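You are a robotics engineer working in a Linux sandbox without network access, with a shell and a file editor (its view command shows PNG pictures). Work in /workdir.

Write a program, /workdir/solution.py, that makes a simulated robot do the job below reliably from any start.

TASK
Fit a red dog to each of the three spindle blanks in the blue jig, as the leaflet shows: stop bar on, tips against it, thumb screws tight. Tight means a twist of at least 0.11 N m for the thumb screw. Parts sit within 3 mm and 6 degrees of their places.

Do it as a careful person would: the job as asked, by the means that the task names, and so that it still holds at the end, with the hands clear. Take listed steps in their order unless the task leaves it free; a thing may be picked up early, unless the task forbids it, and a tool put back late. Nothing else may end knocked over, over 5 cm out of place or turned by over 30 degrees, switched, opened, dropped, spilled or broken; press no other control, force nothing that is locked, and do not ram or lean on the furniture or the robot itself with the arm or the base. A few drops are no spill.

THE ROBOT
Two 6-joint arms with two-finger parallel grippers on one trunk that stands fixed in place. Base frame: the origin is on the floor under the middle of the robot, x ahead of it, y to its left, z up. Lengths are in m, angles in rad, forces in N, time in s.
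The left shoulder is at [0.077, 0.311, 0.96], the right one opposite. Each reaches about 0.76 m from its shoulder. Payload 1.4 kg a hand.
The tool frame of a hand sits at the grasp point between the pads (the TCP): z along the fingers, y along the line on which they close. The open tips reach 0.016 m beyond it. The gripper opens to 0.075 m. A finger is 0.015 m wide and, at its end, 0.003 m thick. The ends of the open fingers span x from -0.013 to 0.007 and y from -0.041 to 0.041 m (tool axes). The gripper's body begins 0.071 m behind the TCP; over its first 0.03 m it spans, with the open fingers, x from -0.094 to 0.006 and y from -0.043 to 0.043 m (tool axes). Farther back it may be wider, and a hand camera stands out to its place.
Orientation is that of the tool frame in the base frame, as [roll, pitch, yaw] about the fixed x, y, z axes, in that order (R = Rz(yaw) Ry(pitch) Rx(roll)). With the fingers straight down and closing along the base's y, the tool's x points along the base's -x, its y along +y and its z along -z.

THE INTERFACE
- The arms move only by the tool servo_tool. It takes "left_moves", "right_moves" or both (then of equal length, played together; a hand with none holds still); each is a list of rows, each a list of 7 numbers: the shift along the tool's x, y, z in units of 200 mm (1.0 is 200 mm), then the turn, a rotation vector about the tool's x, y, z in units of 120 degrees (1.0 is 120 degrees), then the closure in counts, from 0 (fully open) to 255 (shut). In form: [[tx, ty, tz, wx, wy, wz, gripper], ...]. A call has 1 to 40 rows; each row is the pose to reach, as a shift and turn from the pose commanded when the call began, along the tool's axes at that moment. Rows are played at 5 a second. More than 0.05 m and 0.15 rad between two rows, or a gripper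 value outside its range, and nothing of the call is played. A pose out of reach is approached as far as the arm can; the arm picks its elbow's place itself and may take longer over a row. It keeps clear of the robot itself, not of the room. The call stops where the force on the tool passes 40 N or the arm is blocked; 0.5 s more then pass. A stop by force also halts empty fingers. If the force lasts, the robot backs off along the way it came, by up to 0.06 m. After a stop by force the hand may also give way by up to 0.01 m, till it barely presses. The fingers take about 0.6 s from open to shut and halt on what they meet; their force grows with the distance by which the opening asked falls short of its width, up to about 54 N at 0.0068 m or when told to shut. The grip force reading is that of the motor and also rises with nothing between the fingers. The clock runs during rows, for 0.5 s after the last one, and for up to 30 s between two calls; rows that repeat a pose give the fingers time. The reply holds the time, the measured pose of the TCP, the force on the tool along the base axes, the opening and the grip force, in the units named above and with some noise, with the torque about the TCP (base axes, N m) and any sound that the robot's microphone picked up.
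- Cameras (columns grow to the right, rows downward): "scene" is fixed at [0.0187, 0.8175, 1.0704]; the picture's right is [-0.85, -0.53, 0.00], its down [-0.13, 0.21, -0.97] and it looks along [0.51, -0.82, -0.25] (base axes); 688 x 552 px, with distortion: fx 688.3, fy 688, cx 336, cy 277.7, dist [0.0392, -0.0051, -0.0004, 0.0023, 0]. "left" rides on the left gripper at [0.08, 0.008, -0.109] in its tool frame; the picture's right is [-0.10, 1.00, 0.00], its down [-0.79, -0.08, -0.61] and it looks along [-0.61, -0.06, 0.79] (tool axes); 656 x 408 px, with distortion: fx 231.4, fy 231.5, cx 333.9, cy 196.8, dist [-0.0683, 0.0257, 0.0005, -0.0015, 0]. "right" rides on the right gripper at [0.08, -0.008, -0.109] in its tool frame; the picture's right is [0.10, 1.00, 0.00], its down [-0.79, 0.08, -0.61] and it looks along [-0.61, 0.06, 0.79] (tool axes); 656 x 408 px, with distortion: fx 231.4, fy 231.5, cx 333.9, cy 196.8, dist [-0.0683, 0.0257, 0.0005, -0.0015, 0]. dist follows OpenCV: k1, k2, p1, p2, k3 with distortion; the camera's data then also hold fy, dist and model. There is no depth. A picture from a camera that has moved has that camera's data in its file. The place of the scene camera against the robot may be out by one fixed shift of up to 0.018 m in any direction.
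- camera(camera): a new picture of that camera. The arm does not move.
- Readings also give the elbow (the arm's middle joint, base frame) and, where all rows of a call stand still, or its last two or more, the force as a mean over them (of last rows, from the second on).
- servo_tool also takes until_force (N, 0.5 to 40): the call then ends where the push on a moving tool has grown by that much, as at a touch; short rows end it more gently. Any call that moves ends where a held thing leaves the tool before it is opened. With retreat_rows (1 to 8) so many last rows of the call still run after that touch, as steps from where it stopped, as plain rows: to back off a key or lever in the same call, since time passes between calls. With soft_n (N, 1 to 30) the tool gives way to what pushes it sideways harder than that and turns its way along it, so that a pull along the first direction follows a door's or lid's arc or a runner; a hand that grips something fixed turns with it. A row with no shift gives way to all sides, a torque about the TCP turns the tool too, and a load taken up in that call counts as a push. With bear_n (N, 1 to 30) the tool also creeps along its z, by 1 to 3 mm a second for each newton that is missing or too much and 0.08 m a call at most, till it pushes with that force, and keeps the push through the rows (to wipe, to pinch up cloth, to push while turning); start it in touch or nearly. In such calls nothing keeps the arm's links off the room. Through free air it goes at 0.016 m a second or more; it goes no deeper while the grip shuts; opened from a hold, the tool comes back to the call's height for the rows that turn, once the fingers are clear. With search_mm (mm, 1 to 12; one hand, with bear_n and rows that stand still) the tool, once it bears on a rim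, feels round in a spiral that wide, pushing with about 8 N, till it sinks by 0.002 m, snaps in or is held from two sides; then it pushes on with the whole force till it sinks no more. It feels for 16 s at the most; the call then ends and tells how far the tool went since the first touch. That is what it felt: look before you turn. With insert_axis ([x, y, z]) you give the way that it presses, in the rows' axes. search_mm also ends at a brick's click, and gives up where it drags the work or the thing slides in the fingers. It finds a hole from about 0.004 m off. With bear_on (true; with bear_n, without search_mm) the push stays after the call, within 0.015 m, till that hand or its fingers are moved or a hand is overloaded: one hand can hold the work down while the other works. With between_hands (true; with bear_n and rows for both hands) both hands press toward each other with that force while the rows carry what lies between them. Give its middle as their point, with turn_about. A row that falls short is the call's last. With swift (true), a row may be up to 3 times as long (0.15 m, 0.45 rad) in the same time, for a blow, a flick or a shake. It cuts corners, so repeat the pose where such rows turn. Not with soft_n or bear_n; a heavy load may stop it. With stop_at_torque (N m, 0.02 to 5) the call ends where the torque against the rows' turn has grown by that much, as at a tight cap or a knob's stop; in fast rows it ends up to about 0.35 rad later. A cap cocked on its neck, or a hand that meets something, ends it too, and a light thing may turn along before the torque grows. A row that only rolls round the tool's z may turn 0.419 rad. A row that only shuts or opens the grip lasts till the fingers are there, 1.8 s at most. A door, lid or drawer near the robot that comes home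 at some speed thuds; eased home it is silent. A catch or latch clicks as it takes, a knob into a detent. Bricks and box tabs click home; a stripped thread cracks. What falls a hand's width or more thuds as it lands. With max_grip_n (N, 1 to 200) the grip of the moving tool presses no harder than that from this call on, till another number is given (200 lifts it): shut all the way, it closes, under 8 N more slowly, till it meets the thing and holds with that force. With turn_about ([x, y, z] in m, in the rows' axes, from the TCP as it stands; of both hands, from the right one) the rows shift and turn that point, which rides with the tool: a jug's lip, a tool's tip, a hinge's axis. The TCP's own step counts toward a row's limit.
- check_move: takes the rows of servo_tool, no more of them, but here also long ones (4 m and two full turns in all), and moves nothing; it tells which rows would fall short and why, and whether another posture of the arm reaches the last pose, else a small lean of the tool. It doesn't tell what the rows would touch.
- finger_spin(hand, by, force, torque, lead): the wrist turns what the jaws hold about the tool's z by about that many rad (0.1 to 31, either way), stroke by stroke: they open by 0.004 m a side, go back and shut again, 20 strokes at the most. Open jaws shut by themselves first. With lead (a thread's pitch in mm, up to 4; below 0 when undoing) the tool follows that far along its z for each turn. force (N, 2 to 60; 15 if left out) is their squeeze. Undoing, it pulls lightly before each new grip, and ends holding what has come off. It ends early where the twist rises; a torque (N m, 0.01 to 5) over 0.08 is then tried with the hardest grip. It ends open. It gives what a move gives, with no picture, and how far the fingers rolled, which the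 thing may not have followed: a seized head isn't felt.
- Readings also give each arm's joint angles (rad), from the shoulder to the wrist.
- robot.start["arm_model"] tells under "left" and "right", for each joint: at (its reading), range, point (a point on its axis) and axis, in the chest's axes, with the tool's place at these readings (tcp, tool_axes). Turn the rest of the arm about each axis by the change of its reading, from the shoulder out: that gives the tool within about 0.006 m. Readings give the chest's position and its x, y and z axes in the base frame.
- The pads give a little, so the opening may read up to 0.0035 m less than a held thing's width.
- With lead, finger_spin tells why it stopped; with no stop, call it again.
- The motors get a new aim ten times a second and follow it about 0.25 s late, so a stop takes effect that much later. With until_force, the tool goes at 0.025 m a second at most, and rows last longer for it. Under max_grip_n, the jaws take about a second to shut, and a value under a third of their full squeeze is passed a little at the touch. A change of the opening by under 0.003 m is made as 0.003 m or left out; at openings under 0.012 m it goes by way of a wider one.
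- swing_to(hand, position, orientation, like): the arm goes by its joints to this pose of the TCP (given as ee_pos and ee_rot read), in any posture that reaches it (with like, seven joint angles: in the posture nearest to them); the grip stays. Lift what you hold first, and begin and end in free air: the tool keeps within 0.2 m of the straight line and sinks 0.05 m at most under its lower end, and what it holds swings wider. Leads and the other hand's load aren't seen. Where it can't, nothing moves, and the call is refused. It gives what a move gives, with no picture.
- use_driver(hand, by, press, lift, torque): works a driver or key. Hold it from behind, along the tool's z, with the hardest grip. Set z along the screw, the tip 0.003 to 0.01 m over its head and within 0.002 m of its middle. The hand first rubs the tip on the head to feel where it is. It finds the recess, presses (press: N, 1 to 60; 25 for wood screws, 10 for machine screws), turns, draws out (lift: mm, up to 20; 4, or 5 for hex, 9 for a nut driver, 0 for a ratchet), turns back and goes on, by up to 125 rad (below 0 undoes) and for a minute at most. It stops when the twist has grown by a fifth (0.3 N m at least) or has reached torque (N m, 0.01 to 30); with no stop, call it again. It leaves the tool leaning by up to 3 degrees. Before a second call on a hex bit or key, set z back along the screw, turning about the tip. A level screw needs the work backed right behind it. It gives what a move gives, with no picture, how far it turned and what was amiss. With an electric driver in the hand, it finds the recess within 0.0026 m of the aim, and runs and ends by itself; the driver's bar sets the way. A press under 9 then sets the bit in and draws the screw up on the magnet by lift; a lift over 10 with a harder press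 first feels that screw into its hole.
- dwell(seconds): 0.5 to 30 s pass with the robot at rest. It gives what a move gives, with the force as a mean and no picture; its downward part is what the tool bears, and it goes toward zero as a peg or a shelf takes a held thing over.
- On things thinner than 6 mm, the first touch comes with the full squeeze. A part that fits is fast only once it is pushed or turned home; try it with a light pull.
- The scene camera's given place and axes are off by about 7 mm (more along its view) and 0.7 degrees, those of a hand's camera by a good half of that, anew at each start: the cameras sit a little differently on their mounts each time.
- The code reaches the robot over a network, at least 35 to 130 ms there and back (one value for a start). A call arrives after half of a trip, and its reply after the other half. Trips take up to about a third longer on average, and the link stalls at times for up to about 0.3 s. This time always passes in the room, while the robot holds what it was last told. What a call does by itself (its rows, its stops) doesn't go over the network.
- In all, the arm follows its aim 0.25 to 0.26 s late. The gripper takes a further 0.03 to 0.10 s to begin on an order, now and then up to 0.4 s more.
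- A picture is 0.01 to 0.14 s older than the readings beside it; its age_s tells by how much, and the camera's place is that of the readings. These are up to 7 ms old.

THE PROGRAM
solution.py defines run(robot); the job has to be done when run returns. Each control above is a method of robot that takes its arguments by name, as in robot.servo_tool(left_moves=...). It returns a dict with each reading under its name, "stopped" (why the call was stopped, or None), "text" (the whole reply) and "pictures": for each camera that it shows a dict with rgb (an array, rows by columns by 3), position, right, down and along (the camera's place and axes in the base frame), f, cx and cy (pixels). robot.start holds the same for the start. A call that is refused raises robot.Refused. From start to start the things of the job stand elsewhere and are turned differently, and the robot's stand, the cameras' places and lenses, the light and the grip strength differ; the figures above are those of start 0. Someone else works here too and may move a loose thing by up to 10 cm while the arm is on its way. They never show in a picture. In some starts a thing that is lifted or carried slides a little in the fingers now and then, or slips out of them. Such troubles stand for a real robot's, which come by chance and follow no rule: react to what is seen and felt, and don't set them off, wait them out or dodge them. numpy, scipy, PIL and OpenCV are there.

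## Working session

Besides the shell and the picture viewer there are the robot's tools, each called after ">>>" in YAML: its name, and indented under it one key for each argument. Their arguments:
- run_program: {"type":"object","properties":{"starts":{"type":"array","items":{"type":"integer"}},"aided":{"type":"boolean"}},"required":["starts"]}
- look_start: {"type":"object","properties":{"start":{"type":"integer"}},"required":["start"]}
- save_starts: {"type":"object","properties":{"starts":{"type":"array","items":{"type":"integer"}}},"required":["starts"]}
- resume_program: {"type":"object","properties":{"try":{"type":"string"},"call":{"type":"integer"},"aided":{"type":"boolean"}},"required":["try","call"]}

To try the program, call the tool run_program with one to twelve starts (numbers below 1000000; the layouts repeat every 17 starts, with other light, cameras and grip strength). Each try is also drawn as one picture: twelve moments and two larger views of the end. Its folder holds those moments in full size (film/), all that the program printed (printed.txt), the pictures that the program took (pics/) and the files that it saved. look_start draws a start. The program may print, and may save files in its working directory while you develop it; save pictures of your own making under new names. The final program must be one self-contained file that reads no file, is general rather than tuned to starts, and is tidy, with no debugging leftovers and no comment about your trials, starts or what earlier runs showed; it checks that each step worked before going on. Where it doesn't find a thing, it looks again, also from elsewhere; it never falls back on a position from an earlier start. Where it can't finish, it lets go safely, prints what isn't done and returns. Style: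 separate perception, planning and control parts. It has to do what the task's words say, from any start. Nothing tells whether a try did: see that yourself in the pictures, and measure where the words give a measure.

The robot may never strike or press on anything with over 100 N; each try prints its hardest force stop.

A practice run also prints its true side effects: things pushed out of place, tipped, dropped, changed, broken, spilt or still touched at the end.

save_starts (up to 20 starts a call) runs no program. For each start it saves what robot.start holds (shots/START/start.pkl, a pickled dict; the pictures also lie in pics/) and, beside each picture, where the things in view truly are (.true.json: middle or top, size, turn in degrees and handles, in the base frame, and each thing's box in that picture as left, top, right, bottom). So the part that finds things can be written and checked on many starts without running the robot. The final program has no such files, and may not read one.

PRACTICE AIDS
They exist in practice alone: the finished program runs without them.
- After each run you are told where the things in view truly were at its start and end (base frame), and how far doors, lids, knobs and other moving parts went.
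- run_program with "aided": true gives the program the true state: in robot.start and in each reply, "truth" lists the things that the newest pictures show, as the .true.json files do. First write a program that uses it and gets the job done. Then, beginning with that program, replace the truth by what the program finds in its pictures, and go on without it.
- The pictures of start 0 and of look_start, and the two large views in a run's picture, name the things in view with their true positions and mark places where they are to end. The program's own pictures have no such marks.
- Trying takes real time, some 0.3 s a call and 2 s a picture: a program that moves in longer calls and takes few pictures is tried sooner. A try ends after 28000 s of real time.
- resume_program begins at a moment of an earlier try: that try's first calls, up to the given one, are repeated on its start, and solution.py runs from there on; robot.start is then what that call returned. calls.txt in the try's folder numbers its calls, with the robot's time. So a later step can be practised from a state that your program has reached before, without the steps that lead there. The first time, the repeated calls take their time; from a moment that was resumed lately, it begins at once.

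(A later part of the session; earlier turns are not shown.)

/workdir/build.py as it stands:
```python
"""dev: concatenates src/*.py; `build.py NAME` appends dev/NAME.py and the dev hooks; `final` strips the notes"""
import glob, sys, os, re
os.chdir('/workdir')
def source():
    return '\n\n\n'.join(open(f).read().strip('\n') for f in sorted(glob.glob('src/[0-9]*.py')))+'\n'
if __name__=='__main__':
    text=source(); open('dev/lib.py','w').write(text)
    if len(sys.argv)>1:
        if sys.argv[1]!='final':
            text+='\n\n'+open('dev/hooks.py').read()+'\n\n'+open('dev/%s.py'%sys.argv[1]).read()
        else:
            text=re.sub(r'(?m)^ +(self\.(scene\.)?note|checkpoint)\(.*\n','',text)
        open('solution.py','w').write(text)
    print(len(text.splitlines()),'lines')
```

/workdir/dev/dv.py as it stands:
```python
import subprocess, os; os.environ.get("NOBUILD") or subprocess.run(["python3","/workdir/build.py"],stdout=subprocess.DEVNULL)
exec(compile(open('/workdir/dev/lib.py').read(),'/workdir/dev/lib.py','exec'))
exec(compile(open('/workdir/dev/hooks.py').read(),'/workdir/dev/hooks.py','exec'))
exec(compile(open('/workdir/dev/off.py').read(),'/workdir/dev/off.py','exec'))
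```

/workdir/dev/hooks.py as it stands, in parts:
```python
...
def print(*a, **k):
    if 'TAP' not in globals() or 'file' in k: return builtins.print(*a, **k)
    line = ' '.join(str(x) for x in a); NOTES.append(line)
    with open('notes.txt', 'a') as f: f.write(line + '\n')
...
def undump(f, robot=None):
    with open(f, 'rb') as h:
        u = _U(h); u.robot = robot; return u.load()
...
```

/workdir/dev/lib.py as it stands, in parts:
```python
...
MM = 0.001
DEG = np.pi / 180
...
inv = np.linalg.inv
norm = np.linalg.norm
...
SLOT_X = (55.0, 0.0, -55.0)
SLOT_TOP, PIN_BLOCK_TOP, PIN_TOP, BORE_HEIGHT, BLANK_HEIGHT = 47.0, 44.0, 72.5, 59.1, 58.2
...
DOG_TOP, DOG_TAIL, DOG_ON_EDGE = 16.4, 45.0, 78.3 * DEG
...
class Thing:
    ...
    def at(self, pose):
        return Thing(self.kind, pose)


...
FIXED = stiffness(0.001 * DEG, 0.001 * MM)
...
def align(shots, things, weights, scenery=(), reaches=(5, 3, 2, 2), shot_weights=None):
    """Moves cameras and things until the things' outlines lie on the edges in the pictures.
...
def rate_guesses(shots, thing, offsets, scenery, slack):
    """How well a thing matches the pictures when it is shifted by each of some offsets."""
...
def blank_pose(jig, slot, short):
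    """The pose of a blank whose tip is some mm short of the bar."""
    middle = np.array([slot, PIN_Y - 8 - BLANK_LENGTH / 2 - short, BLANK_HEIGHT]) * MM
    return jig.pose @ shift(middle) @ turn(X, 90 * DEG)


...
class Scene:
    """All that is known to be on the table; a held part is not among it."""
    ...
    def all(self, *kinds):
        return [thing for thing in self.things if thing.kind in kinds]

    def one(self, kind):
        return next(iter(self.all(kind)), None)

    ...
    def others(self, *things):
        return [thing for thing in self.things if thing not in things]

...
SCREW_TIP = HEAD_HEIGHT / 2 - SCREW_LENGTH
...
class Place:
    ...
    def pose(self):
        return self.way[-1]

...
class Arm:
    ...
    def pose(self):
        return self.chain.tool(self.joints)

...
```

>>> run_program:
  starts: [52,53,54,55,56,57,58,59,60,61]

```text
start 52: the program ran to its end; ended at 1946 s after 1025 calls; force stops 0; side effects: none; picture: runs/043_start52/film.png
truly, at the start (base frame, m): stop bar middle [0.644, 0.175, 0.761], turned -17.0 degrees; carrier dog middle [0.595, 0.252, 0.784], turned -107.0 degrees; spindle blank middle [0.484, -0.311, 0.77], turned 165.0 degrees; carrier dog middle [0.577, 0.195, 0.784], turned -107.0 degrees; spindle blank middle [0.534, -0.31, 0.77], turned 92.0 degrees; carrier dog middle [0.56, 0.137, 0.784], turned -107.0 degrees; spindle blank middle [0.584, -0.308, 0.77], turned 18.0 degrees; thumb screw middle [0.389, 0.202, 0.751], turned -142.0 degrees; thumb screw middle [0.422, 0.155, 0.751], turned -96.0 degrees; thumb screw middle [0.475, 0.193, 0.758], turned 72.0 degrees; blank board middle [0.534, -0.31, 0.755], turned -88.0 degrees; dog board middle [0.577, 0.195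, 0.763], turned -107.0 degrees
truly, at the end (base frame, m): stop bar middle [0.54, 0.014, 0.795], turned -90.0 degrees; carrier dog middle [0.485, -0.012, 0.785], turned -93.0 degrees; spindle blank middle [0.485, -0.064, 0.798], turned 0.0 degrees; carrier dog middle [0.595, -0.012, 0.785], turned -93.0 degrees; spindle blank middle [0.54, -0.064, 0.798], turned 0.0 degrees; carrier dog middle [0.54, -0.012, 0.785], turned -93.0 degrees; spindle blank middle [0.595, -0.064, 0.798], turned 0.0 degrees; thumb screw middle [0.485, -0.012, 0.82], turned 81.0 degrees; thumb screw middle [0.54, -0.012, 0.82], turned -132.0 degrees; thumb screw middle [0.595, -0.012, 0.82], turned -150.0 degrees; blank board middle [0.534, -0.31, 0.755], turned -88.0 degrees
survey@64 . stop_bar@106 . fdog@151 . mdog@192 . ndog@237 s-1.2 fblank@293 s-0.8 mblank@348 s0.0 nblank@393 s-0.8 ftip@400 aside ... T27:0.04/0.02 T27:0.17/0.19 T36:0.38/0.26 fscrew@649 s0.0 mtip@656 .. T27:0.24/0.24 mscrew@842 s-0.5 ntip@849 .... T27:0/0.01 T27:0.31/0.22 nscrew@1024 end@1025 
SUMMARY all done clock 1945.6 cpu 249 MB 320

start 53: the program ran to its end; ended at 2359 s after 1227 calls; force stops 0; side effects: none; picture: runs/043_start53/film.png
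truly, at the start (base frame, m): stop bar middle [0.682, 0.193, 0.759], turned -97.0 degrees; carrier dog middle [0.552, 0.214, 0.784], turned -83.0 degrees; spindle blank middle [0.427, -0.308, 0.77], turned 152.0 degrees; carrier dog middle [0.559, 0.155, 0.784], turned -83.0 degrees; spindle blank middle [0.476, -0.318, 0.77], turned 78.0 degrees; carrier dog middle [0.567, 0.095, 0.784], turned -83.0 degrees; spindle blank middle [0.525, -0.328, 0.77], turned 5.0 degrees; thumb screw middle [0.4, 0.182, 0.751], turned -142.0 degrees; thumb screw middle [0.525, 0.113, 0.758], turned 98.0 degrees; thumb screw middle [0.484, 0.006, 0.757], turned 77.0 degrees; blank board middle [0.476, -0.318, 0.755], turned -102.0 degrees; dog board middle [0.559, 0.155, 0.763], turned -83.0 degrees
truly, at the end (base frame, m): stop bar middle [0.54, -0.036, 0.795], turned -91.0 degrees; carrier dog middle [0.595, -0.062, 0.785], turned -93.0 degrees; spindle blank middle [0.54, -0.114, 0.798], turned 0.0 degrees; carrier dog middle [0.54, -0.062, 0.785], turned -93.0 degrees; spindle blank middle [0.595, -0.116, 0.798], turned 0.0 degrees; carrier dog middle [0.485, -0.062, 0.785], turned 87.0 degrees; spindle blank middle [0.485, -0.116, 0.798], turned 180.0 degrees; thumb screw middle [0.485, -0.062, 0.82], turned 55.0 degrees; thumb screw middle [0.54, -0.062, 0.82], turned -118.0 degrees; thumb screw middle [0.595, -0.062, 0.82], turned 18.0 degrees; blank board middle [0.476, -0.318, 0.755], turned -102.0 degrees
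de !![#260 servo_tool: stopped in row 10 (left hand): the held thing left the tool; the commanded pose is now the measured one] !!middle dog: the left arm was stopped (stopped in row 10 (left hand): the held thing left the tool; the commanded pose is now the measured one)@261
 search !!middle dog: the jaws did not meet the dog as planned@292
 .. mdog@356 . ndog@401 s-0.8 fblank@457 s-0.5 mblank@512 s0.2 nblank@567 s-0.5 ftip@574 !![#600 servo_tool: stopped in row 7 (right hand): the held thing left the tool; the commanded pose is now the measured one] !!far thumb screw: the right arm was stopped (stopped in row 7 (right hand): the held thing left the tool; the commanded pose is now the measured one)@601
 search aside !![#641 servo_tool: right short: row 8 (row 8: the arm would meet the robot's body; short by 0.007 m and 0.0 rad)] !!far thumb screw: the right arm was stopped (out of reach)@642
 aside . T27:0.22/0.26 fscrew@831 s-0.2 mtip@838 aside .... T27:0.24/0.28 mscrew@1049 s-1.0 ntip@1056 !!near thumb screw: the screw is not where it was@1064
 . T27:0.24/0.28 nscrew@1226 end@1227 
SUMMARY all done clock 2359.4 cpu 338 MB 312

start 54: the program ran to its end; ended at 1976 s after 992 calls; force stops 0; side effects: none; picture: runs/043_start54/film.png
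truly, at the start (base frame, m): stop bar middle [0.566, 0.269, 0.761], turned 13.0 degrees; carrier dog middle [0.462, 0.309, 0.784], turned -87.0 degrees; spindle blank middle [0.507, -0.229, 0.77], turned 150.0 degrees; carrier dog middle [0.465, 0.249, 0.784], turned -87.0 degrees; spindle blank middle [0.555, -0.241, 0.77], turned 76.0 degrees; carrier dog middle [0.469, 0.189, 0.784], turned -87.0 degrees; spindle blank middle [0.604, -0.253, 0.77], turned 2.0 degrees; thumb screw middle [0.356, 0.444, 0.751], turned 87.0 degrees; thumb screw middle [0.42, 0.276, 0.758], turned 97.0 degrees; thumb screw middle [0.353, 0.123, 0.751], turned -100.0 degrees; dog board middle [0.465, 0.249, 0.763], turned -87.0 degrees; blank board middle [0.555, -0.241, 0.755], turned -104.0 degrees
truly, at the end (base frame, m): stop bar middle [0.54, 0.065, 0.795], turned 90.0 degrees; carrier dog middle [0.595, 0.038, 0.785], turned -93.0 degrees; spindle blank middle [0.485, -0.013, 0.798], turned 0.0 degrees; carrier dog middle [0.485, 0.038, 0.785], turned -93.0 degrees; spindle blank middle [0.595, -0.013, 0.798], turned 0.0 degrees; carrier dog middle [0.54, 0.038, 0.785], turned -93.0 degrees; spindle blank middle [0.54, -0.014, 0.798], turned 0.0 degrees; thumb screw middle [0.54, 0.038, 0.82], turned -131.0 degrees; thumb screw middle [0.595, 0.038, 0.82], turned -112.0 degrees; thumb screw middle [0.485, 0.038, 0.82], turned -128.0 degrees; dog board middle [0.465, 0.249, 0.763], turned -87.0 degrees; blank board middle [0.555, -0.241, 0.755], turned -104.0 degrees
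survey@64 . stop_bar@104 .. fdog@157 . mdog@192 . ndog@237 s-0.5 fblank@283 s-0.8 mblank@332 s-0.5 nblank@381 s-0.5 ftip@388 aside !![#417 servo_tool: stopped in row 7 (left hand): the held thing left the tool; the commanded pose is now the measured one] !!far thumb screw: the left arm was stopped (stopped in row 7 (left hand): the held thing left the tool; the commanded pose is now the measured one)@418
 search . T27:0.22/0.21 fscrew@620 s-0.5 mtip@628 ... T27:0.26/0.24 mscrew@812 s-0.5 ntip@820 . T27:0.22/0.25 nscrew@991 end@992 
SUMMARY all done clock 1976.1 cpu 253 MB 326

start 55: the program ran to its end; ended at 1967 s after 973 calls; force stops 0; side effects: none; picture: runs/043_start55/film.png
truly, at the start (base frame, m): stop bar middle [0.65, 0.127, 0.761], turned 54.0 degrees; carrier dog middle [0.555, 0.176, 0.784], turned -89.0 degrees; spindle blank middle [0.451, -0.354, 0.77], turned 165.0 degrees; carrier dog middle [0.557, 0.116, 0.784], turned -89.0 degrees; spindle blank middle [0.501, -0.352, 0.77], turned 91.0 degrees; carrier dog middle [0.558, 0.057, 0.784], turned -89.0 degrees; spindle blank middle [0.551, -0.351, 0.77], turned 18.0 degrees; thumb screw middle [0.449, 0.158, 0.753], turned -127.0 degrees; thumb screw middle [0.386, 0.112, 0.751], turned -94.0 degrees; thumb screw middle [0.435, 0.046, 0.751], turned -143.0 degrees; blank board middle [0.501, -0.352, 0.755], turned -89.0 degrees; dog board middle [0.557, 0.116, 0.763], turned -89.0 degrees
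truly, at the end (base frame, m): stop bar middle [0.54, -0.036, 0.795], turned 90.0 degrees; carrier dog middle [0.595, -0.062, 0.785], turned -93.0 degrees; spindle blank middle [0.595, -0.114, 0.798], turned 0.0 degrees; carrier dog middle [0.54, -0.062, 0.785], turned -92.0 degrees; spindle blank middle [0.485, -0.114, 0.798], turned 0.0 degrees; carrier dog middle [0.485, -0.062, 0.785], turned -93.0 degrees; spindle blank middle [0.54, -0.114, 0.798], turned -180.0 degrees; thumb screw middle [0.595, -0.062, 0.82], turned -125.0 degrees; thumb screw middle [0.54, -0.062, 0.82], turned -109.0 degrees; thumb screw middle [0.485, -0.062, 0.82], turned -178.0 degrees; blank board middle [0.501, -0.352, 0.755], turned -89.0 degrees
survey@64 . stop_bar@104 . fdog@147 .. mdog@194 . ndog@229 s-1.0 fblank@283 s-1.0 mblank@338 s0.0 nblank@389 s-1.0 ftip@396 ... T27:0.24/0.27 fscrew@599 s-0.2 mtip@606 aside . T27:0.24/0.21 mscrew@795 s-1.0 ntip@802 .. T27:0.23/0.19 nscrew@972 end@973 
SUMMARY all done clock 1967.0 cpu 236 MB 322

start 56: the program ran to its end; ended at 2081 s after 1025 calls; force stops 0; side effects: none; picture: runs/043_start56/film.png
truly, at the start (base frame, m): stop bar middle [0.603, 0.409, 0.761], turned 136.0 degrees; carrier dog middle [0.504, 0.425, 0.784], turned -84.0 degrees; spindle blank middle [0.491, -0.169, 0.77], turned 168.0 degrees; carrier dog middle [0.51, 0.366, 0.784], turned -84.0 degrees; spindle blank middle [0.541, -0.165, 0.77], turned 94.0 degrees; carrier dog middle [0.516, 0.306, 0.784], turned -84.0 degrees; spindle blank middle [0.591, -0.161, 0.77], turned 21.0 degrees; thumb screw middle [0.324, 0.468, 0.751], turned 157.0 degrees; thumb screw middle [0.403, 0.38, 0.753], turned -124.0 degrees; thumb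 screw middle [0.485, 0.204, 0.751], turned -44.0 degrees; dog board middle [0.51, 0.366, 0.763], turned -84.0 degrees; blank board middle [0.541, -0.165, 0.755], turned -86.0 degrees
truly, at the end (base frame, m): stop bar middle [0.54, 0.164, 0.795], turned 90.0 degrees; carrier dog middle [0.595, 0.138, 0.785], turned -93.0 degrees; spindle blank middle [0.595, 0.085, 0.798], turned 0.0 degrees; carrier dog middle [0.54, 0.138, 0.785], turned -93.0 degrees; spindle blank middle [0.54, 0.086, 0.798], turned 0.0 degrees; carrier dog middle [0.485, 0.138, 0.785], turned -90.0 degrees; spindle blank middle [0.485, 0.086, 0.798], turned 0.0 degrees; thumb screw middle [0.54, 0.138, 0.82], turned 171.0 degrees; thumb screw middle [0.595, 0.138, 0.82], turned 88.0 degrees; thumb screw middle [0.485, 0.138, 0.82], turned 159.0 degrees; dog board middle [0.51, 0.366, 0.763], turned -84.0 degrees
survey@64 . stop_bar@108 . fdog@151 . mdog@204 . ndog@248 s-0.8 fblank@306 s-0.8 mblank@363 s-0.2 nblank@417 s1.0 ftip@424 . T27:0.21/0.26 fscrew@589 s-0.2 mtip@596 !!middle thumb screw: the screw is not where it was@603
 aside ... T27:0.17/0.24 T36:0.2/0.22 mscrew@818 s-0.5 ntip@825 aside . T27:0.22/0.21 nscrew@1024 end@1025 
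SUMMARY all done clock 2080.7 cpu 254 MB 319

start 57: the program ran to its end; ended at 2120 s after 1070 calls; force stops 0; side effects: none; picture: runs/043_start57/film.png
truly, at the start (base frame, m): stop bar middle [0.65, 0.253, 0.761], turned 9.0 degrees; carrier dog middle [0.572, 0.302, 0.784], turned -81.0 degrees; spindle blank middle [0.468, -0.207, 0.77], turned 154.0 degrees; carrier dog middle [0.581, 0.243, 0.784], turned -81.0 degrees; spindle blank middle [0.517, -0.215, 0.77], turned 80.0 degrees; carrier dog middle [0.59, 0.183, 0.784], turned -81.0 degrees; spindle blank middle [0.567, -0.224, 0.77], turned 7.0 degrees; thumb screw middle [0.407, 0.318, 0.751], turned -103.0 degrees; thumb screw middle [0.482, 0.248, 0.758], turned -80.0 degrees; thumb screw middle [0.374, 0.18, 0.751], turned 48.0 degrees; dog board middle [0.581, 0.243, 0.763], turned -81.0 degrees; blank board middle [0.517, -0.215, 0.755], turned -100.0 degrees
truly, at the end (base frame, m): stop bar middle [0.54, 0.064, 0.795], turned 90.0 degrees; carrier dog middle [0.595, 0.038, 0.785], turned -93.0 degrees; spindle blank middle [0.595, -0.014, 0.798], turned 0.0 degrees; carrier dog middle [0.485, 0.038, 0.785], turned -93.0 degrees; spindle blank middle [0.54, -0.014, 0.798], turned 0.0 degrees; carrier dog middle [0.54, 0.038, 0.785], turned -93.0 degrees; spindle blank middle [0.485, -0.014, 0.798], turned -180.0 degrees; thumb screw middle [0.54, 0.038, 0.82], turned 122.0 degrees; thumb screw middle [0.595, 0.038, 0.82], turned 147.0 degrees; thumb screw middle [0.485, 0.038, 0.82], turned 156.0 degrees; blank board middle [0.517, -0.215, 0.755], turned -100.0 degrees; dog board middle [0.583, 0.242, 0.763], turned -82.0 degrees
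survey@64 . stop_bar@108 . fdog@151 .... mdog@218 . ndog@262 s-1.5 fblank@318 s-0.2 mblank@365 !![#393 servo_tool: stopped in row 9 (right hand): the held thing left the tool; the commanded pose is now the measured one] !!near blank: the right arm was stopped (stopped in row 9 (right hand): the held thing left the tool; the commanded pose is now the measured one)@394
 search s-0.5 nblank@459 s-0.2 ftip@466 . T27:0.24/0.21 fscrew@670 s-0.5 mtip@678 aside . T27:0.19/0.23 T36:0.21/0.24 mscrew@894 s-0.5 ntip@902 !!near thumb screw: the screw is not where it was@910
 . T27:0.17/0.19 T36:0.25/0.22 nscrew@1069 end@1070 
SUMMARY all done clock 2120.2 cpu 264 MB 333

start 58: the program ran to its end; ended at 2052 s after 1033 calls; force stops 0; side effects: none; picture: runs/043_start58/film.png
truly, at the start (base frame, m): stop bar middle [0.705, 0.263, 0.751], turned 178.0 degrees; carrier dog middle [0.515, 0.311, 0.784], turned -81.0 degrees; spindle blank middle [0.528, -0.232, 0.77], turned 145.0 degrees; carrier dog middle [0.525, 0.252, 0.784], turned -81.0 degrees; spindle blank middle [0.575, -0.249, 0.77], turned 71.0 degrees; carrier dog middle [0.534, 0.192, 0.784], turned -81.0 degrees; spindle blank middle [0.623, -0.265, 0.77], turned -3.0 degrees; thumb screw middle [0.388, 0.303, 0.757], turned -177.0 degrees; thumb screw middle [0.481, 0.289, 0.758], turned 80.0 degrees; thumb screw middle [0.434, 0.118, 0.751], turned -116.0 degrees; dog board middle [0.525, 0.252, 0.763], turned -81.0 degrees
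truly, at the end (base frame, m): stop bar middle [0.54, 0.064, 0.795], turned -90.0 degrees; carrier dog middle [0.595, 0.038, 0.785], turned -93.0 degrees; spindle blank middle [0.595, -0.014, 0.798], turned 0.0 degrees; carrier dog middle [0.54, 0.038, 0.785], turned -93.0 degrees; spindle blank middle [0.485, -0.014, 0.798], turned 0.0 degrees; carrier dog middle [0.485, 0.038, 0.785], turned -93.0 degrees; spindle blank middle [0.54, -0.015, 0.798], turned 180.0 degrees; thumb screw middle [0.54, 0.038, 0.82], turned 30.0 degrees; thumb screw middle [0.595, 0.038, 0.82], turned 101.0 degrees; thumb screw middle [0.485, 0.038, 0.82], turned -113.0 degrees; dog board middle [0.525, 0.251, 0.763], turned -81.0 degrees
survey@64 . stop_bar@108 . fdog@153 . mdog@190 . ndog@235 s0.2 fblank@291 s-0.5 mblank@346 s-0.2 nblank@401 s-0.8 ftip@408 aside . T27:0.27/0.27 fscrew@638 s-0.8 mtip@646 aside . T27:0.04/0.05 T27:0.24/0.24 mscrew@848 s-1.0 ntip@856 .. T27:0.17/0.22 T36:0.25/0.26 nscrew@1032 end@1033 
SUMMARY all done clock 2051.5 cpu 267 MB 357

start 59: the program ran to its end; ended at 2249 s after 1177 calls; force stops 0; side effects: none; picture: runs/043_start59/film.png
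truly, at the start (base frame, m): stop bar middle [0.684, 0.22, 0.76], turned -104.0 degrees; carrier dog middle [0.572, 0.251, 0.784], turned -91.0 degrees; spindle blank middle [0.384, -0.269, 0.77], turned 140.0 degrees; carrier dog middle [0.571, 0.191, 0.784], turned -91.0 degrees; spindle blank middle [0.43, -0.29, 0.77], turned 66.0 degrees; carrier dog middle [0.571, 0.131, 0.784], turned -91.0 degrees; spindle blank middle [0.475, -0.31, 0.77], turned -7.0 degrees; thumb screw middle [0.424, 0.266, 0.751], turned -179.0 degrees; thumb screw middle [0.446, 0.229, 0.751], turned 152.0 degrees; thumb screw middle [0.498, 0.095, 0.758], turned 1.0 degrees; blank board middle [0.43, -0.29, 0.755], turned -114.0 degrees; dog board middle [0.571, 0.191, 0.763], turned -91.0 degrees
truly, at the end (base frame, m): stop bar middle [0.54, 0.014, 0.795], turned -90.0 degrees; carrier dog middle [0.485, -0.012, 0.785], turned -93.0 degrees; spindle blank middle [0.595, -0.065, 0.798], turned 0.0 degrees; carrier dog middle [0.54, -0.012, 0.785], turned -93.0 degrees; spindle blank middle [0.485, -0.064, 0.798], turned 180.0 degrees; carrier dog middle [0.595, -0.012, 0.785], turned -93.0 degrees; spindle blank middle [0.54, -0.064, 0.798], turned 0.0 degrees; thumb screw middle [0.54, -0.012, 0.82], turned -117.0 degrees; thumb screw middle [0.485, -0.012, 0.82], turned 139.0 degrees; thumb screw middle [0.595, -0.012, 0.82], turned -62.0 degrees; blank board middle [0.429, -0.289, 0.755], turned -114.0 degrees
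survey@64 . stop_bar@108 aside .... !!far dog: the dog does not find its hole@204
 . fdog@235 .. mdog@278 . ndog@313 s-1.0 fblank@360 s-0.8 mblank@415 s-0.2 nblank@460 s-0.8 ftip@467 raked !!far thumb screw: the screw is not where it was@504
 aside .. T27:0.03/0.03 T27:0.04/0.02 T27:0.02/0.05 T27:0.07/0.04 T27:0.07/0.06 T27:0.03/0.03 T27:0.04/0.04 T27:0.04/0.01 T27:0.03/0.06 T27:0.04/0.03 T27:0.13/0.18 T36:0.22/0.22 fscrew@791 s0.2 mtip@798 !!middle thumb screw: the screw is not where it was@806
 .. T27:0/0.05 T27:0.05/0.03 T27:0.05/0.05 T27:0.03/0.03 T27:0.01/0.04 T27:0.22/0.24 mscrew@1006 s0.0 ntip@1013 .. T27:0.22/0.21 nscrew@1176 end@1177 
SUMMARY all done clock 2248.6 cpu 290 MB 317

start 60: the program ran to its end; ended at 2034 s after 1031 calls; force stops 0; side effects: none; picture: runs/043_start60/film.png
truly, at the start (base frame, m): stop bar middle [0.643, 0.318, 0.761], turned 0.0 degrees; carrier dog middle [0.574, 0.379, 0.784], turned -90.0 degrees; spindle blank middle [0.481, -0.14, 0.77], turned 147.0 degrees; carrier dog middle [0.573, 0.319, 0.784], turned -90.0 degrees; spindle blank middle [0.529, -0.154, 0.77], turned 74.0 degrees; carrier dog middle [0.573, 0.259, 0.784], turned -90.0 degrees; spindle blank middle [0.577, -0.168, 0.77], turned 0.0 degrees; thumb screw middle [0.501, 0.469, 0.751], turned 80.0 degrees; thumb screw middle [0.409, 0.325, 0.751], turned 142.0 degrees; thumb screw middle [0.409, 0.239, 0.751], turned 8.0 degrees; blank board middle [0.529, -0.154, 0.755], turned -106.0 degrees; dog board middle [0.573, 0.319, 0.763], turned -90.0 degrees
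truly, at the end (base frame, m): stop bar middle [0.54, 0.164, 0.795], turned -90.0 degrees; carrier dog middle [0.485, 0.138, 0.785], turned -93.0 degrees; spindle blank middle [0.485, 0.087, 0.798], turned 0.0 degrees; carrier dog middle [0.595, 0.138, 0.785], turned -93.0 degrees; spindle blank middle [0.595, 0.086, 0.798], turned 180.0 degrees; carrier dog middle [0.54, 0.138, 0.785], turned -93.0 degrees; spindle blank middle [0.54, 0.086, 0.798], turned 0.0 degrees; thumb screw middle [0.595, 0.138, 0.82], turned 116.0 degrees; thumb screw middle [0.54, 0.138, 0.82], turned 123.0 degrees; thumb screw middle [0.485, 0.138, 0.82], turned -168.0 degrees; dog board middle [0.573, 0.319, 0.763], turned -90.0 degrees
survey@64 . stop_bar@108 . fdog@143 . mdog@188 . ndog@233 s-1.2 fblank@280 s0.8 mblank@337 s-0.8 nblank@383 s-0.5 ftip@390 ..... !!far thumb screw: the screw does not find its hole@461
 aside ... T27:0.22/0.21 fscrew@663 s-0.2 mtip@670 .. T27:0.12/0.18 T36:0.22/0.25 mscrew@856 s-0.2 ntip@863 . T27:0.2/0.21 nscrew@1030 end@1031 
SUMMARY all done clock 2034.3 cpu 241 MB 322

start 61: the program ran to its end; ended at 1979 s after 968 calls; force stops 0; side effects: none; picture: runs/043_start61/film.png
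truly, at the start (base frame, m): stop bar middle [0.687, 0.291, 0.76], turned -48.0 degrees; carrier dog middle [0.576, 0.326, 0.784], turned -96.0 degrees; spindle blank middle [0.514, -0.235, 0.77], turned 151.0 degrees; carrier dog middle [0.57, 0.266, 0.784], turned -96.0 degrees; spindle blank middle [0.563, -0.245, 0.77], turned 78.0 degrees; carrier dog middle [0.564, 0.207, 0.784], turned -96.0 degrees; spindle blank middle [0.612, -0.256, 0.77], turned 4.0 degrees; thumb screw middle [0.548, 0.341, 0.758], turned 31.0 degrees; thumb screw middle [0.41, 0.196, 0.751], turned -172.0 degrees; thumb screw middle [0.477, 0.183, 0.758], turned -10.0 degrees; dog board middle [0.57, 0.266, 0.763], turned -96.0 degrees
truly, at the end (base frame, m): stop bar middle [0.54, 0.065, 0.795], turned -90.0 degrees; carrier dog middle [0.54, 0.038, 0.785], turned -93.0 degrees; spindle blank middle [0.595, -0.013, 0.798], turned 0.0 degrees; carrier dog middle [0.485, 0.038, 0.785], turned -93.0 degrees; spindle blank middle [0.54, -0.014, 0.798], turned 0.0 degrees; carrier dog middle [0.595, 0.038, 0.785], turned -93.0 degrees; spindle blank middle [0.485, -0.015, 0.798], turned 0.0 degrees; thumb screw middle [0.595, 0.038, 0.82], turned -166.0 degrees; thumb screw middle [0.485, 0.038, 0.82], turned 153.0 degrees; thumb screw middle [0.54, 0.038, 0.82], turned -100.0 degrees; dog board middle [0.57, 0.266, 0.763], turned -96.0 degrees; blank board middle [0.563, -0.245, 0.755], turned -102.0 degrees
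survey@64 .. stop_bar@116 . fdog@161 . mdog@196 . ndog@241 s-1.0 fblank@297 s-0.8 mblank@352 s-1.2 nblank@407 s-0.8 ftip@414 . T27:0.32/0.24 fscrew@606 s-0.5 mtip@614 .. T27:0.28/0.28 mscrew@797 s-0.8 ntip@805 . T27:0.16/0.15 T36:0.3/0.25 nscrew@967 end@968 
SUMMARY all done clock 1978.5 cpu 227 MB 314
```

```bash
cd /workdir; ls runs/043_start53 | grep -v -E "^(tr_|ck_|recog)" ; cat > /tmp/b1.py <<'E'
exec(open('/workdir/dev/dv.py').read())
import glob
Scene.note=lambda *a:None
run=sys.argv[1]; lo=int(sys.argv[2]) if len(sys.argv)>2 else 0
for f in sorted(glob.glob('runs/%s/tr_*.pkl'%run),key=lambda f:int(f.split('_')[-1][:-4])):
    n=int(f.split('_')[-1][:-4])
    if n<lo: continue
    sc,shots,part,a,k=undump(f)
    if part.kind!='screw': continue
    jig=sc.one('jig'); out=[]
    for slot in SLOT_X:
        home=blank_pose(jig,slot,0); b=min(sc.all('blank'),key=lambda t:norm(t.middle-home[:3,3]))
        fit=align(shots,[b.at(home)],[np.diag(1/np.r_[[.3*DEG]*3,.3*MM,5*MM,.3*MM]**2)],sc.others(b)+([] if part in sc.things else [part]),(4,3,2,2),[FIXED]*len(shots))
        sl=np.arange(-4,8,.25)*MM; r=rate_guesses(shots,b.at(home),np.outer(sl,home[:3,2]),sc.others(b),1)
        out.append('%5.1f (%5.1f sd %.1f)'%(sl[r.argmax()]*1e3,(fit.poses[-1]-home)[:3,3]@home[:3,2]*1e3,np.sqrt(inv(fit.weights[-1])[4,4])*1e3))
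    print(n,len(shots),'depth %.1f'%((jig.pose[2,3]+(BORE_HEIGHT+DOG_TOP-SCREW_TIP)*MM-part.pose[2,3])*1e3),'x %.0f'%(part.pose[0,3]*1e3),*out)
E
python3 /tmp/b1.py 043_start53 570
```

```text
calls.txt
film
film.png
moves.txt
notes.txt
pics
printed.txt
solution.py
584 1 depth 98.3 x 493  -4.0 (  0.0 sd 5.0)   2.5 (  0.7 sd 2.2)   0.5 (  0.6 sd 1.4)
586 1 depth 98.3 x 492  -4.0 (  0.0 sd 5.0)  -4.0 (  0.0 sd 5.0)  -1.0 (  0.3 sd 1.4)
622 1 depth 98.3 x 489   1.0 ( -0.2 sd 0.3)   0.8 ( -0.9 sd 0.9)   0.8 ( -1.0 sd 0.2)
624 1 depth 98.2 x 490   0.8 (  0.0 sd 5.0)   1.0 ( -0.0 sd 5.0)   0.8 (  0.2 sd 5.0)
662 1 depth 93.5 x 323  -4.0 (  0.0 sd 5.0)  -4.0 (  0.0 sd 5.0)  -4.0 (  0.0 sd 5.0)
664 1 depth 93.7 x 324  -4.0 (  0.0 sd 5.0)  -4.0 (  0.0 sd 5.0)  -4.0 (  0.0 sd 5.0)
686 2 depth -11.7 x 597  -0.8 ( -0.5 sd 1.7)  -3.3 ( -0.2 sd 1.7)  -0.5 ( -0.8 sd 1.8)
690 2 depth 7.4 x 598   5.2 (  1.1 sd 0.4)  -1.8 ( -0.9 sd 0.3)  -1.8 ( -0.7 sd 1.8)
696 2 depth 7.4 x 601   1.5 (  1.2 sd 1.6)  -1.5 ( -0.8 sd 1.8)  -2.0 ( -0.5 sd 1.8)
700 1 depth 7.0 x 600   4.5 (  0.1 sd 4.2)   2.8 ( -0.2 sd 4.3)  -0.8 ( -0.1 sd 1.2)
702 1 depth 7.3 x 600   6.0 (  0.2 sd 4.1)   0.2 ( -0.5 sd 4.3)   4.5 (  0.3 sd 4.6)
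709 1 depth 6.8 x 600   3.0 (  0.1 sd 4.1)   5.0 ( -0.3 sd 4.3)   3.5 (  0.2 sd 4.6)
715 1 depth 7.4 x 600   7.5 (  0.0 sd 4.1)   6.5 ( -0.0 sd 4.3)   2.3 (  0.2 sd 4.7)
721 1 depth 8.0 x 600   3.3 (  0.0 sd 4.1)   7.0 ( -0.1 sd 4.3)   1.5 (  0.4 sd 4.7)
727 1 depth 8.1 x 600   0.8 (  0.3 sd 4.1)   5.0 (  0.1 sd 4.3)   2.3 (  0.2 sd 4.7)
733 1 depth 8.4 x 600   6.8 (  0.2 sd 4.1)   6.5 ( -0.0 sd 4.3)   1.2 (  0.1 sd 4.7)
739 1 depth 8.8 x 600   6.2 (  0.1 sd 4.1)   5.2 (  0.1 sd 4.3)   2.8 (  0.3 sd 4.7)
745 1 depth 9.2 x 600   6.2 (  0.0 sd 4.1)   5.8 (  0.2 sd 4.3)   2.0 (  0.1 sd 4.7)
751 1 depth 9.4 x 600   3.3 (  0.2 sd 4.1)   7.8 (  0.1 sd 4.3)   3.0 (  0.3 sd 4.7)
757 1 depth 9.6 x 600   7.5 ( -0.0 sd 4.1)   7.2 ( -0.1 sd 4.3)   3.0 (  0.2 sd 4.7)
763 1 depth 10.0 x 600   7.0 (  0.2 sd 4.1)   7.5 (  0.1 sd 4.3)   4.2 (  0.1 sd 4.7)
769 1 depth 10.3 x 600   6.8 (  0.1 sd 4.1)   4.8 (  0.3 sd 4.3)   3.0 (  0.2 sd 4.7)
775 1 depth 10.6 x 600   2.0 (  0.3 sd 4.1)   7.5 ( -0.0 sd 4.3)   2.5 (  0.3 sd 4.7)
781 1 depth 10.8 x 600   2.0 (  0.0 sd 4.1)   7.8 (  0.3 sd 4.3)   3.5 (  0.2 sd 4.7)
787 1 depth 11.1 x 600   1.0 (  0.1 sd 4.1)   4.8 (  0.4 sd 4.3)   7.0 (  0.2 sd 4.7)
793 1 depth 11.3 x 600   7.5 ( -0.0 sd 4.1)   7.2 (  0.0 sd 4.3)   0.8 (  0.2 sd 4.7)
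799 1 depth 11.7 x 600   1.8 (  0.3 sd 4.1)   7.8 (  0.2 sd 4.3)   3.5 (  0.2 sd 4.7)
805 1 depth 12.1 x 600   3.8 (  0.2 sd 4.1)   4.2 (  0.2 sd 4.3)   6.8 (  0.2 sd 4.7)
811 1 depth 13.7 x 600   7.5 (  0.0 sd 4.1)   6.2 (  0.5 sd 4.3)   7.0 (  0.2 sd 4.7)
817 1 depth 12.8 x 600   2.5 (  0.3 sd 4.1)   7.5 (  0.3 sd 4.3)   3.3 (  0.3 sd 4.7)
823 1 depth 13.0 x 600   1.0 (  0.2 sd 4.1)   7.2 (  0.1 sd 4.3)   4.0 (  0.2 sd 4.7)
830 1 depth 13.1 x 600  -1.2 (  0.1 sd 4.1)   6.2 (  0.0 sd 4.3)   3.5 (  0.2 sd 4.7)
849 1 depth 81.8 x 535   1.2 (  0.5 sd 1.0)  -2.3 ( -2.1 sd 1.1)   1.5 ( -0.8 sd 4.5)
851 1 depth 81.9 x 535  -2.5 (  0.5 sd 1.0)  -0.8 ( -2.0 sd 1.2)  -1.8 ( -0.8 sd 4.7)
880 1 depth 91.9 x 318  -4.0 (  0.0 sd 5.0)  -4.0 (  0.0 sd 5.0)  -4.0 (  0.0 sd 5.0)
882 1 depth 92.2 x 318  -4.0 (  0.0 sd 5.0)  -4.0 (  0.0 sd 5.0)  -4.0 (  0.0 sd 5.0)
904 2 depth -10.1 x 542  -1.2 (  1.4 sd 0.7)  -0.5 ( -0.9 sd 0.7)  -0.5 ( -1.0 sd 0.7)
908 2 depth -0.4 x 542   0.2 (  1.5 sd 0.7)  -1.2 ( -0.7 sd 0.6)  -0.2 ( -1.0 sd 0.7)
912 2 depth -10.5 x 543   1.2 (  1.4 sd 0.7)  -0.2 ( -0.8 sd 0.7)   0.8 ( -1.0 sd 0.7)
916 2 depth 0.1 x 538   0.2 (  2.2 sd 0.8)   0.5 ( -0.6 sd 0.7)   0.0 ( -1.0 sd 0.7)
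920 2 depth -9.9 x 544   1.2 (  1.5 sd 0.7)   0.0 ( -0.5 sd 0.7)  -0.5 ( -0.9 sd 0.7)
924 2 depth -0.4 x 544  -0.2 (  1.6 sd 0.7)   0.2 ( -0.7 sd 0.7)  -0.5 ( -1.0 sd 0.7)
928 2 depth -7.8 x 542   1.2 (  1.4 sd 0.6)  -1.8 ( -0.7 sd 0.7)   1.2 ( -1.1 sd 0.7)
932 2 depth 4.4 x 541   0.8 (  2.1 sd 0.8)  -0.5 ( -0.6 sd 0.7)   0.2 ( -1.2 sd 0.7)
938 2 depth 6.7 x 545   0.2 (  1.5 sd 0.6)  -0.2 ( -1.0 sd 0.7)   0.0 ( -1.3 sd 0.7)
942 1 depth 7.1 x 545  -1.5 (  0.6 sd 4.2)   5.2 ( -0.7 sd 4.2)   3.8 ( -0.3 sd 0.9)
944 1 depth 7.2 x 545   3.0 (  0.1 sd 4.1)   6.8 ( -0.6 sd 4.2)   2.8 (  0.5 sd 1.5)
951 1 depth 7.4 x 545   4.0 ( -0.1 sd 4.2)   4.0 ( -0.2 sd 4.2)   4.5 (  0.5 sd 4.4)
957 1 depth 7.4 x 545   2.5 ( -0.0 sd 4.2)   3.8 ( -0.2 sd 4.2)   6.5 (  0.1 sd 0.3)
963 1 depth 7.9 x 545   3.8 (  0.1 sd 4.2)   4.2 ( -0.4 sd 4.2)   3.0 ( -0.2 sd 0.3)
969 1 depth 8.1 x 545   4.8 (  0.1 sd 4.2)   7.0 ( -0.2 sd 4.1)   2.0 (  0.8 sd 0.3)
975 1 depth 8.4 x 545   5.0 (  0.1 sd 4.2)   5.5 ( -0.2 sd 4.1)   3.0 (  0.4 sd 0.4)
981 1 depth 8.9 x 545   5.2 (  0.2 sd 4.2)   7.8 ( -0.2 sd 4.2)   5.2 ( -0.0 sd 0.3)
987 1 depth 9.3 x 545   4.8 (  0.1 sd 4.2)   2.5 ( -0.3 sd 4.1)   2.8 ( -0.2 sd 0.3)
993 1 depth 9.6 x 545   5.5 (  0.1 sd 4.2)   3.5 ( -0.4 sd 4.2)   7.2 ( -0.1 sd 0.3)
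999 1 depth 10.0 x 545   6.8 (  0.1 sd 4.2)   6.8 ( -0.2 sd 4.1)   3.8 ( -0.8 sd 0.2)
1005 1 depth 10.4 x 545   4.8 (  0.1 sd 4.2)   5.5 ( -0.4 sd 4.2)   3.0 ( -1.2 sd 0.2)
1011 1 depth 11.0 x 545   4.2 (  0.1 sd 4.2)   7.8 ( -0.2 sd 4.1)   3.8 (  0.7 sd 0.3)
1017 1 depth 11.8 x 545   1.8 (  0.2 sd 4.2)   6.8 ( -0.4 sd 4.2)   4.0 (  1.0 sd 0.3)
1023 1 depth 11.5 x 545   5.0 (  0.1 sd 4.2)   5.5 ( -0.4 sd 4.1)   7.0 (  0.7 sd 0.3)
1029 1 depth 11.8 x 545   4.8 (  0.1 sd 4.2)   4.0 ( -0.3 sd 4.1)   5.5 (  0.6 sd 0.4)
1035 1 depth 12.2 x 545   3.5 (  0.1 sd 4.2)   2.8 ( -0.3 sd 4.1)   3.8 (  1.3 sd 0.2)
1041 1 depth 12.7 x 545   4.2 ( -0.0 sd 4.2)   5.0 ( -0.2 sd 4.1)   2.8 (  1.1 sd 0.2)
1048 1 depth 13.0 x 545   4.0 (  0.2 sd 4.2)   5.5 ( -0.4 sd 4.2)   2.5 (  1.0 sd 0.2)
1077 1 depth 93.2 x 379  -4.0 (  0.0 sd 5.0)  -4.0 (  0.0 sd 5.0)  -4.0 (  0.0 sd 5.0)
1079 1 depth 93.8 x 379  -4.0 (  0.0 sd 5.0)  -4.0 (  0.0 sd 5.0)  -4.0 (  0.0 sd 5.0)
1093 2 depth -10.4 x 484   1.5 (  1.5 sd 0.3)  -1.2 ( -0.6 sd 0.4)  -0.8 ( -1.1 sd 0.5)
1097 2 depth 0.9 x 488   1.0 (  1.5 sd 0.4)  -1.5 ( -0.5 sd 0.4)   7.2 ( -1.2 sd 0.6)
1103 2 depth 6.8 x 492   0.8 (  1.4 sd 0.3)  -1.8 ( -0.4 sd 0.3)   2.8 (  1.5 sd 0.7)
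1107 1 depth 7.7 x 490   2.3 (  2.1 sd 0.7)   4.8 (  0.2 sd 4.1)   2.5 (  0.4 sd 1.6)
1109 1 depth 7.4 x 490  -0.2 (  2.1 sd 0.6)   3.3 (  0.2 sd 4.1)   4.5 (  0.2 sd 1.5)
1116 1 depth 7.3 x 490  -0.8 (  1.8 sd 0.6)  -2.3 (  0.2 sd 4.1)   2.8 ( -0.7 sd 1.8)
1122 1 depth 7.6 x 490   1.0 (  1.8 sd 0.6)  -2.5 (  0.3 sd 4.1)   7.2 ( -1.1 sd 1.4)
1128 1 depth 8.0 x 490   1.0 (  1.9 sd 0.6)  -1.5 (  0.1 sd 4.1)   7.0 (  0.3 sd 1.5)
1134 1 depth 8.4 x 490   1.5 (  2.1 sd 0.7)   1.2 (  0.2 sd 4.1)  -0.5 (  0.7 sd 1.5)
1140 1 depth 8.8 x 490  -0.8 (  1.7 sd 0.6)   0.0 (  0.1 sd 4.1)   6.2 ( -0.7 sd 4.1)
1146 1 depth 9.2 x 490   1.0 (  3.7 sd 0.7)   6.0 (  0.3 sd 4.1)   5.8 (  0.6 sd 1.5)
1152 1 depth 9.6 x 490   0.2 (  1.9 sd 0.6)  -2.5 (  0.0 sd 4.1)   1.8 (  0.5 sd 1.6)
1158 1 depth 10.0 x 490   0.8 (  1.9 sd 0.6)   7.8 ( -0.2 sd 4.1)   2.5 ( -0.1 sd 2.7)
1164 1 depth 10.4 x 490   1.5 (  1.9 sd 0.6)  -1.5 (  0.1 sd 4.1)  -1.0 (  0.4 sd 1.5)
1170 1 depth 10.9 x 490   1.5 (  2.0 sd 0.6)  -0.8 ( -0.0 sd 4.1)  -3.8 (  0.6 sd 1.6)
1176 1 depth 11.2 x 490  -0.5 (  1.9 sd 0.6)  -0.2 (  0.1 sd 4.1)   7.0 ( -0.9 sd 2.0)
1182 1 depth 11.6 x 490   1.2 (  1.7 sd 0.6)  -1.2 (  0.1 sd 4.1)  -3.3 (  0.0 sd 1.5)
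1188 1 depth 11.9 x 490   2.5 (  2.0 sd 0.7)   6.2 (  0.0 sd 4.1)  -3.8 (  0.4 sd 1.5)
1194 1 depth 12.4 x 490   0.0 (  0.6 sd 1.0)  -0.8 ( -0.1 sd 4.1)   7.0 ( -0.0 sd 3.4)
1200 1 depth 12.9 x 490   2.8 (  2.1 sd 0.6)   7.8 (  0.2 sd 4.1)  -2.3 (  0.4 sd 1.5)
1206 1 depth 13.2 x 490   2.3 (  1.9 sd 0.6)   2.5 (  0.3 sd 4.1)   4.2 (  0.4 sd 1.5)
1212 1 depth 13.2 x 490   0.2 (  1.8 sd 0.7)  -1.5 (  0.2 sd 4.1)   3.3 ( -1.1 sd 1.6)
1218 1 depth 13.3 x 490   4.0 (  3.7 sd 0.7)   3.5 (  0.2 sd 4.1)   7.2 (  0.2 sd 1.6)
1225 1 depth 13.2 x 490   3.0 (  3.5 sd 0.7)   2.0 ( -0.1 sd 4.1)   3.5 ( -1.0 sd 1.8)
```

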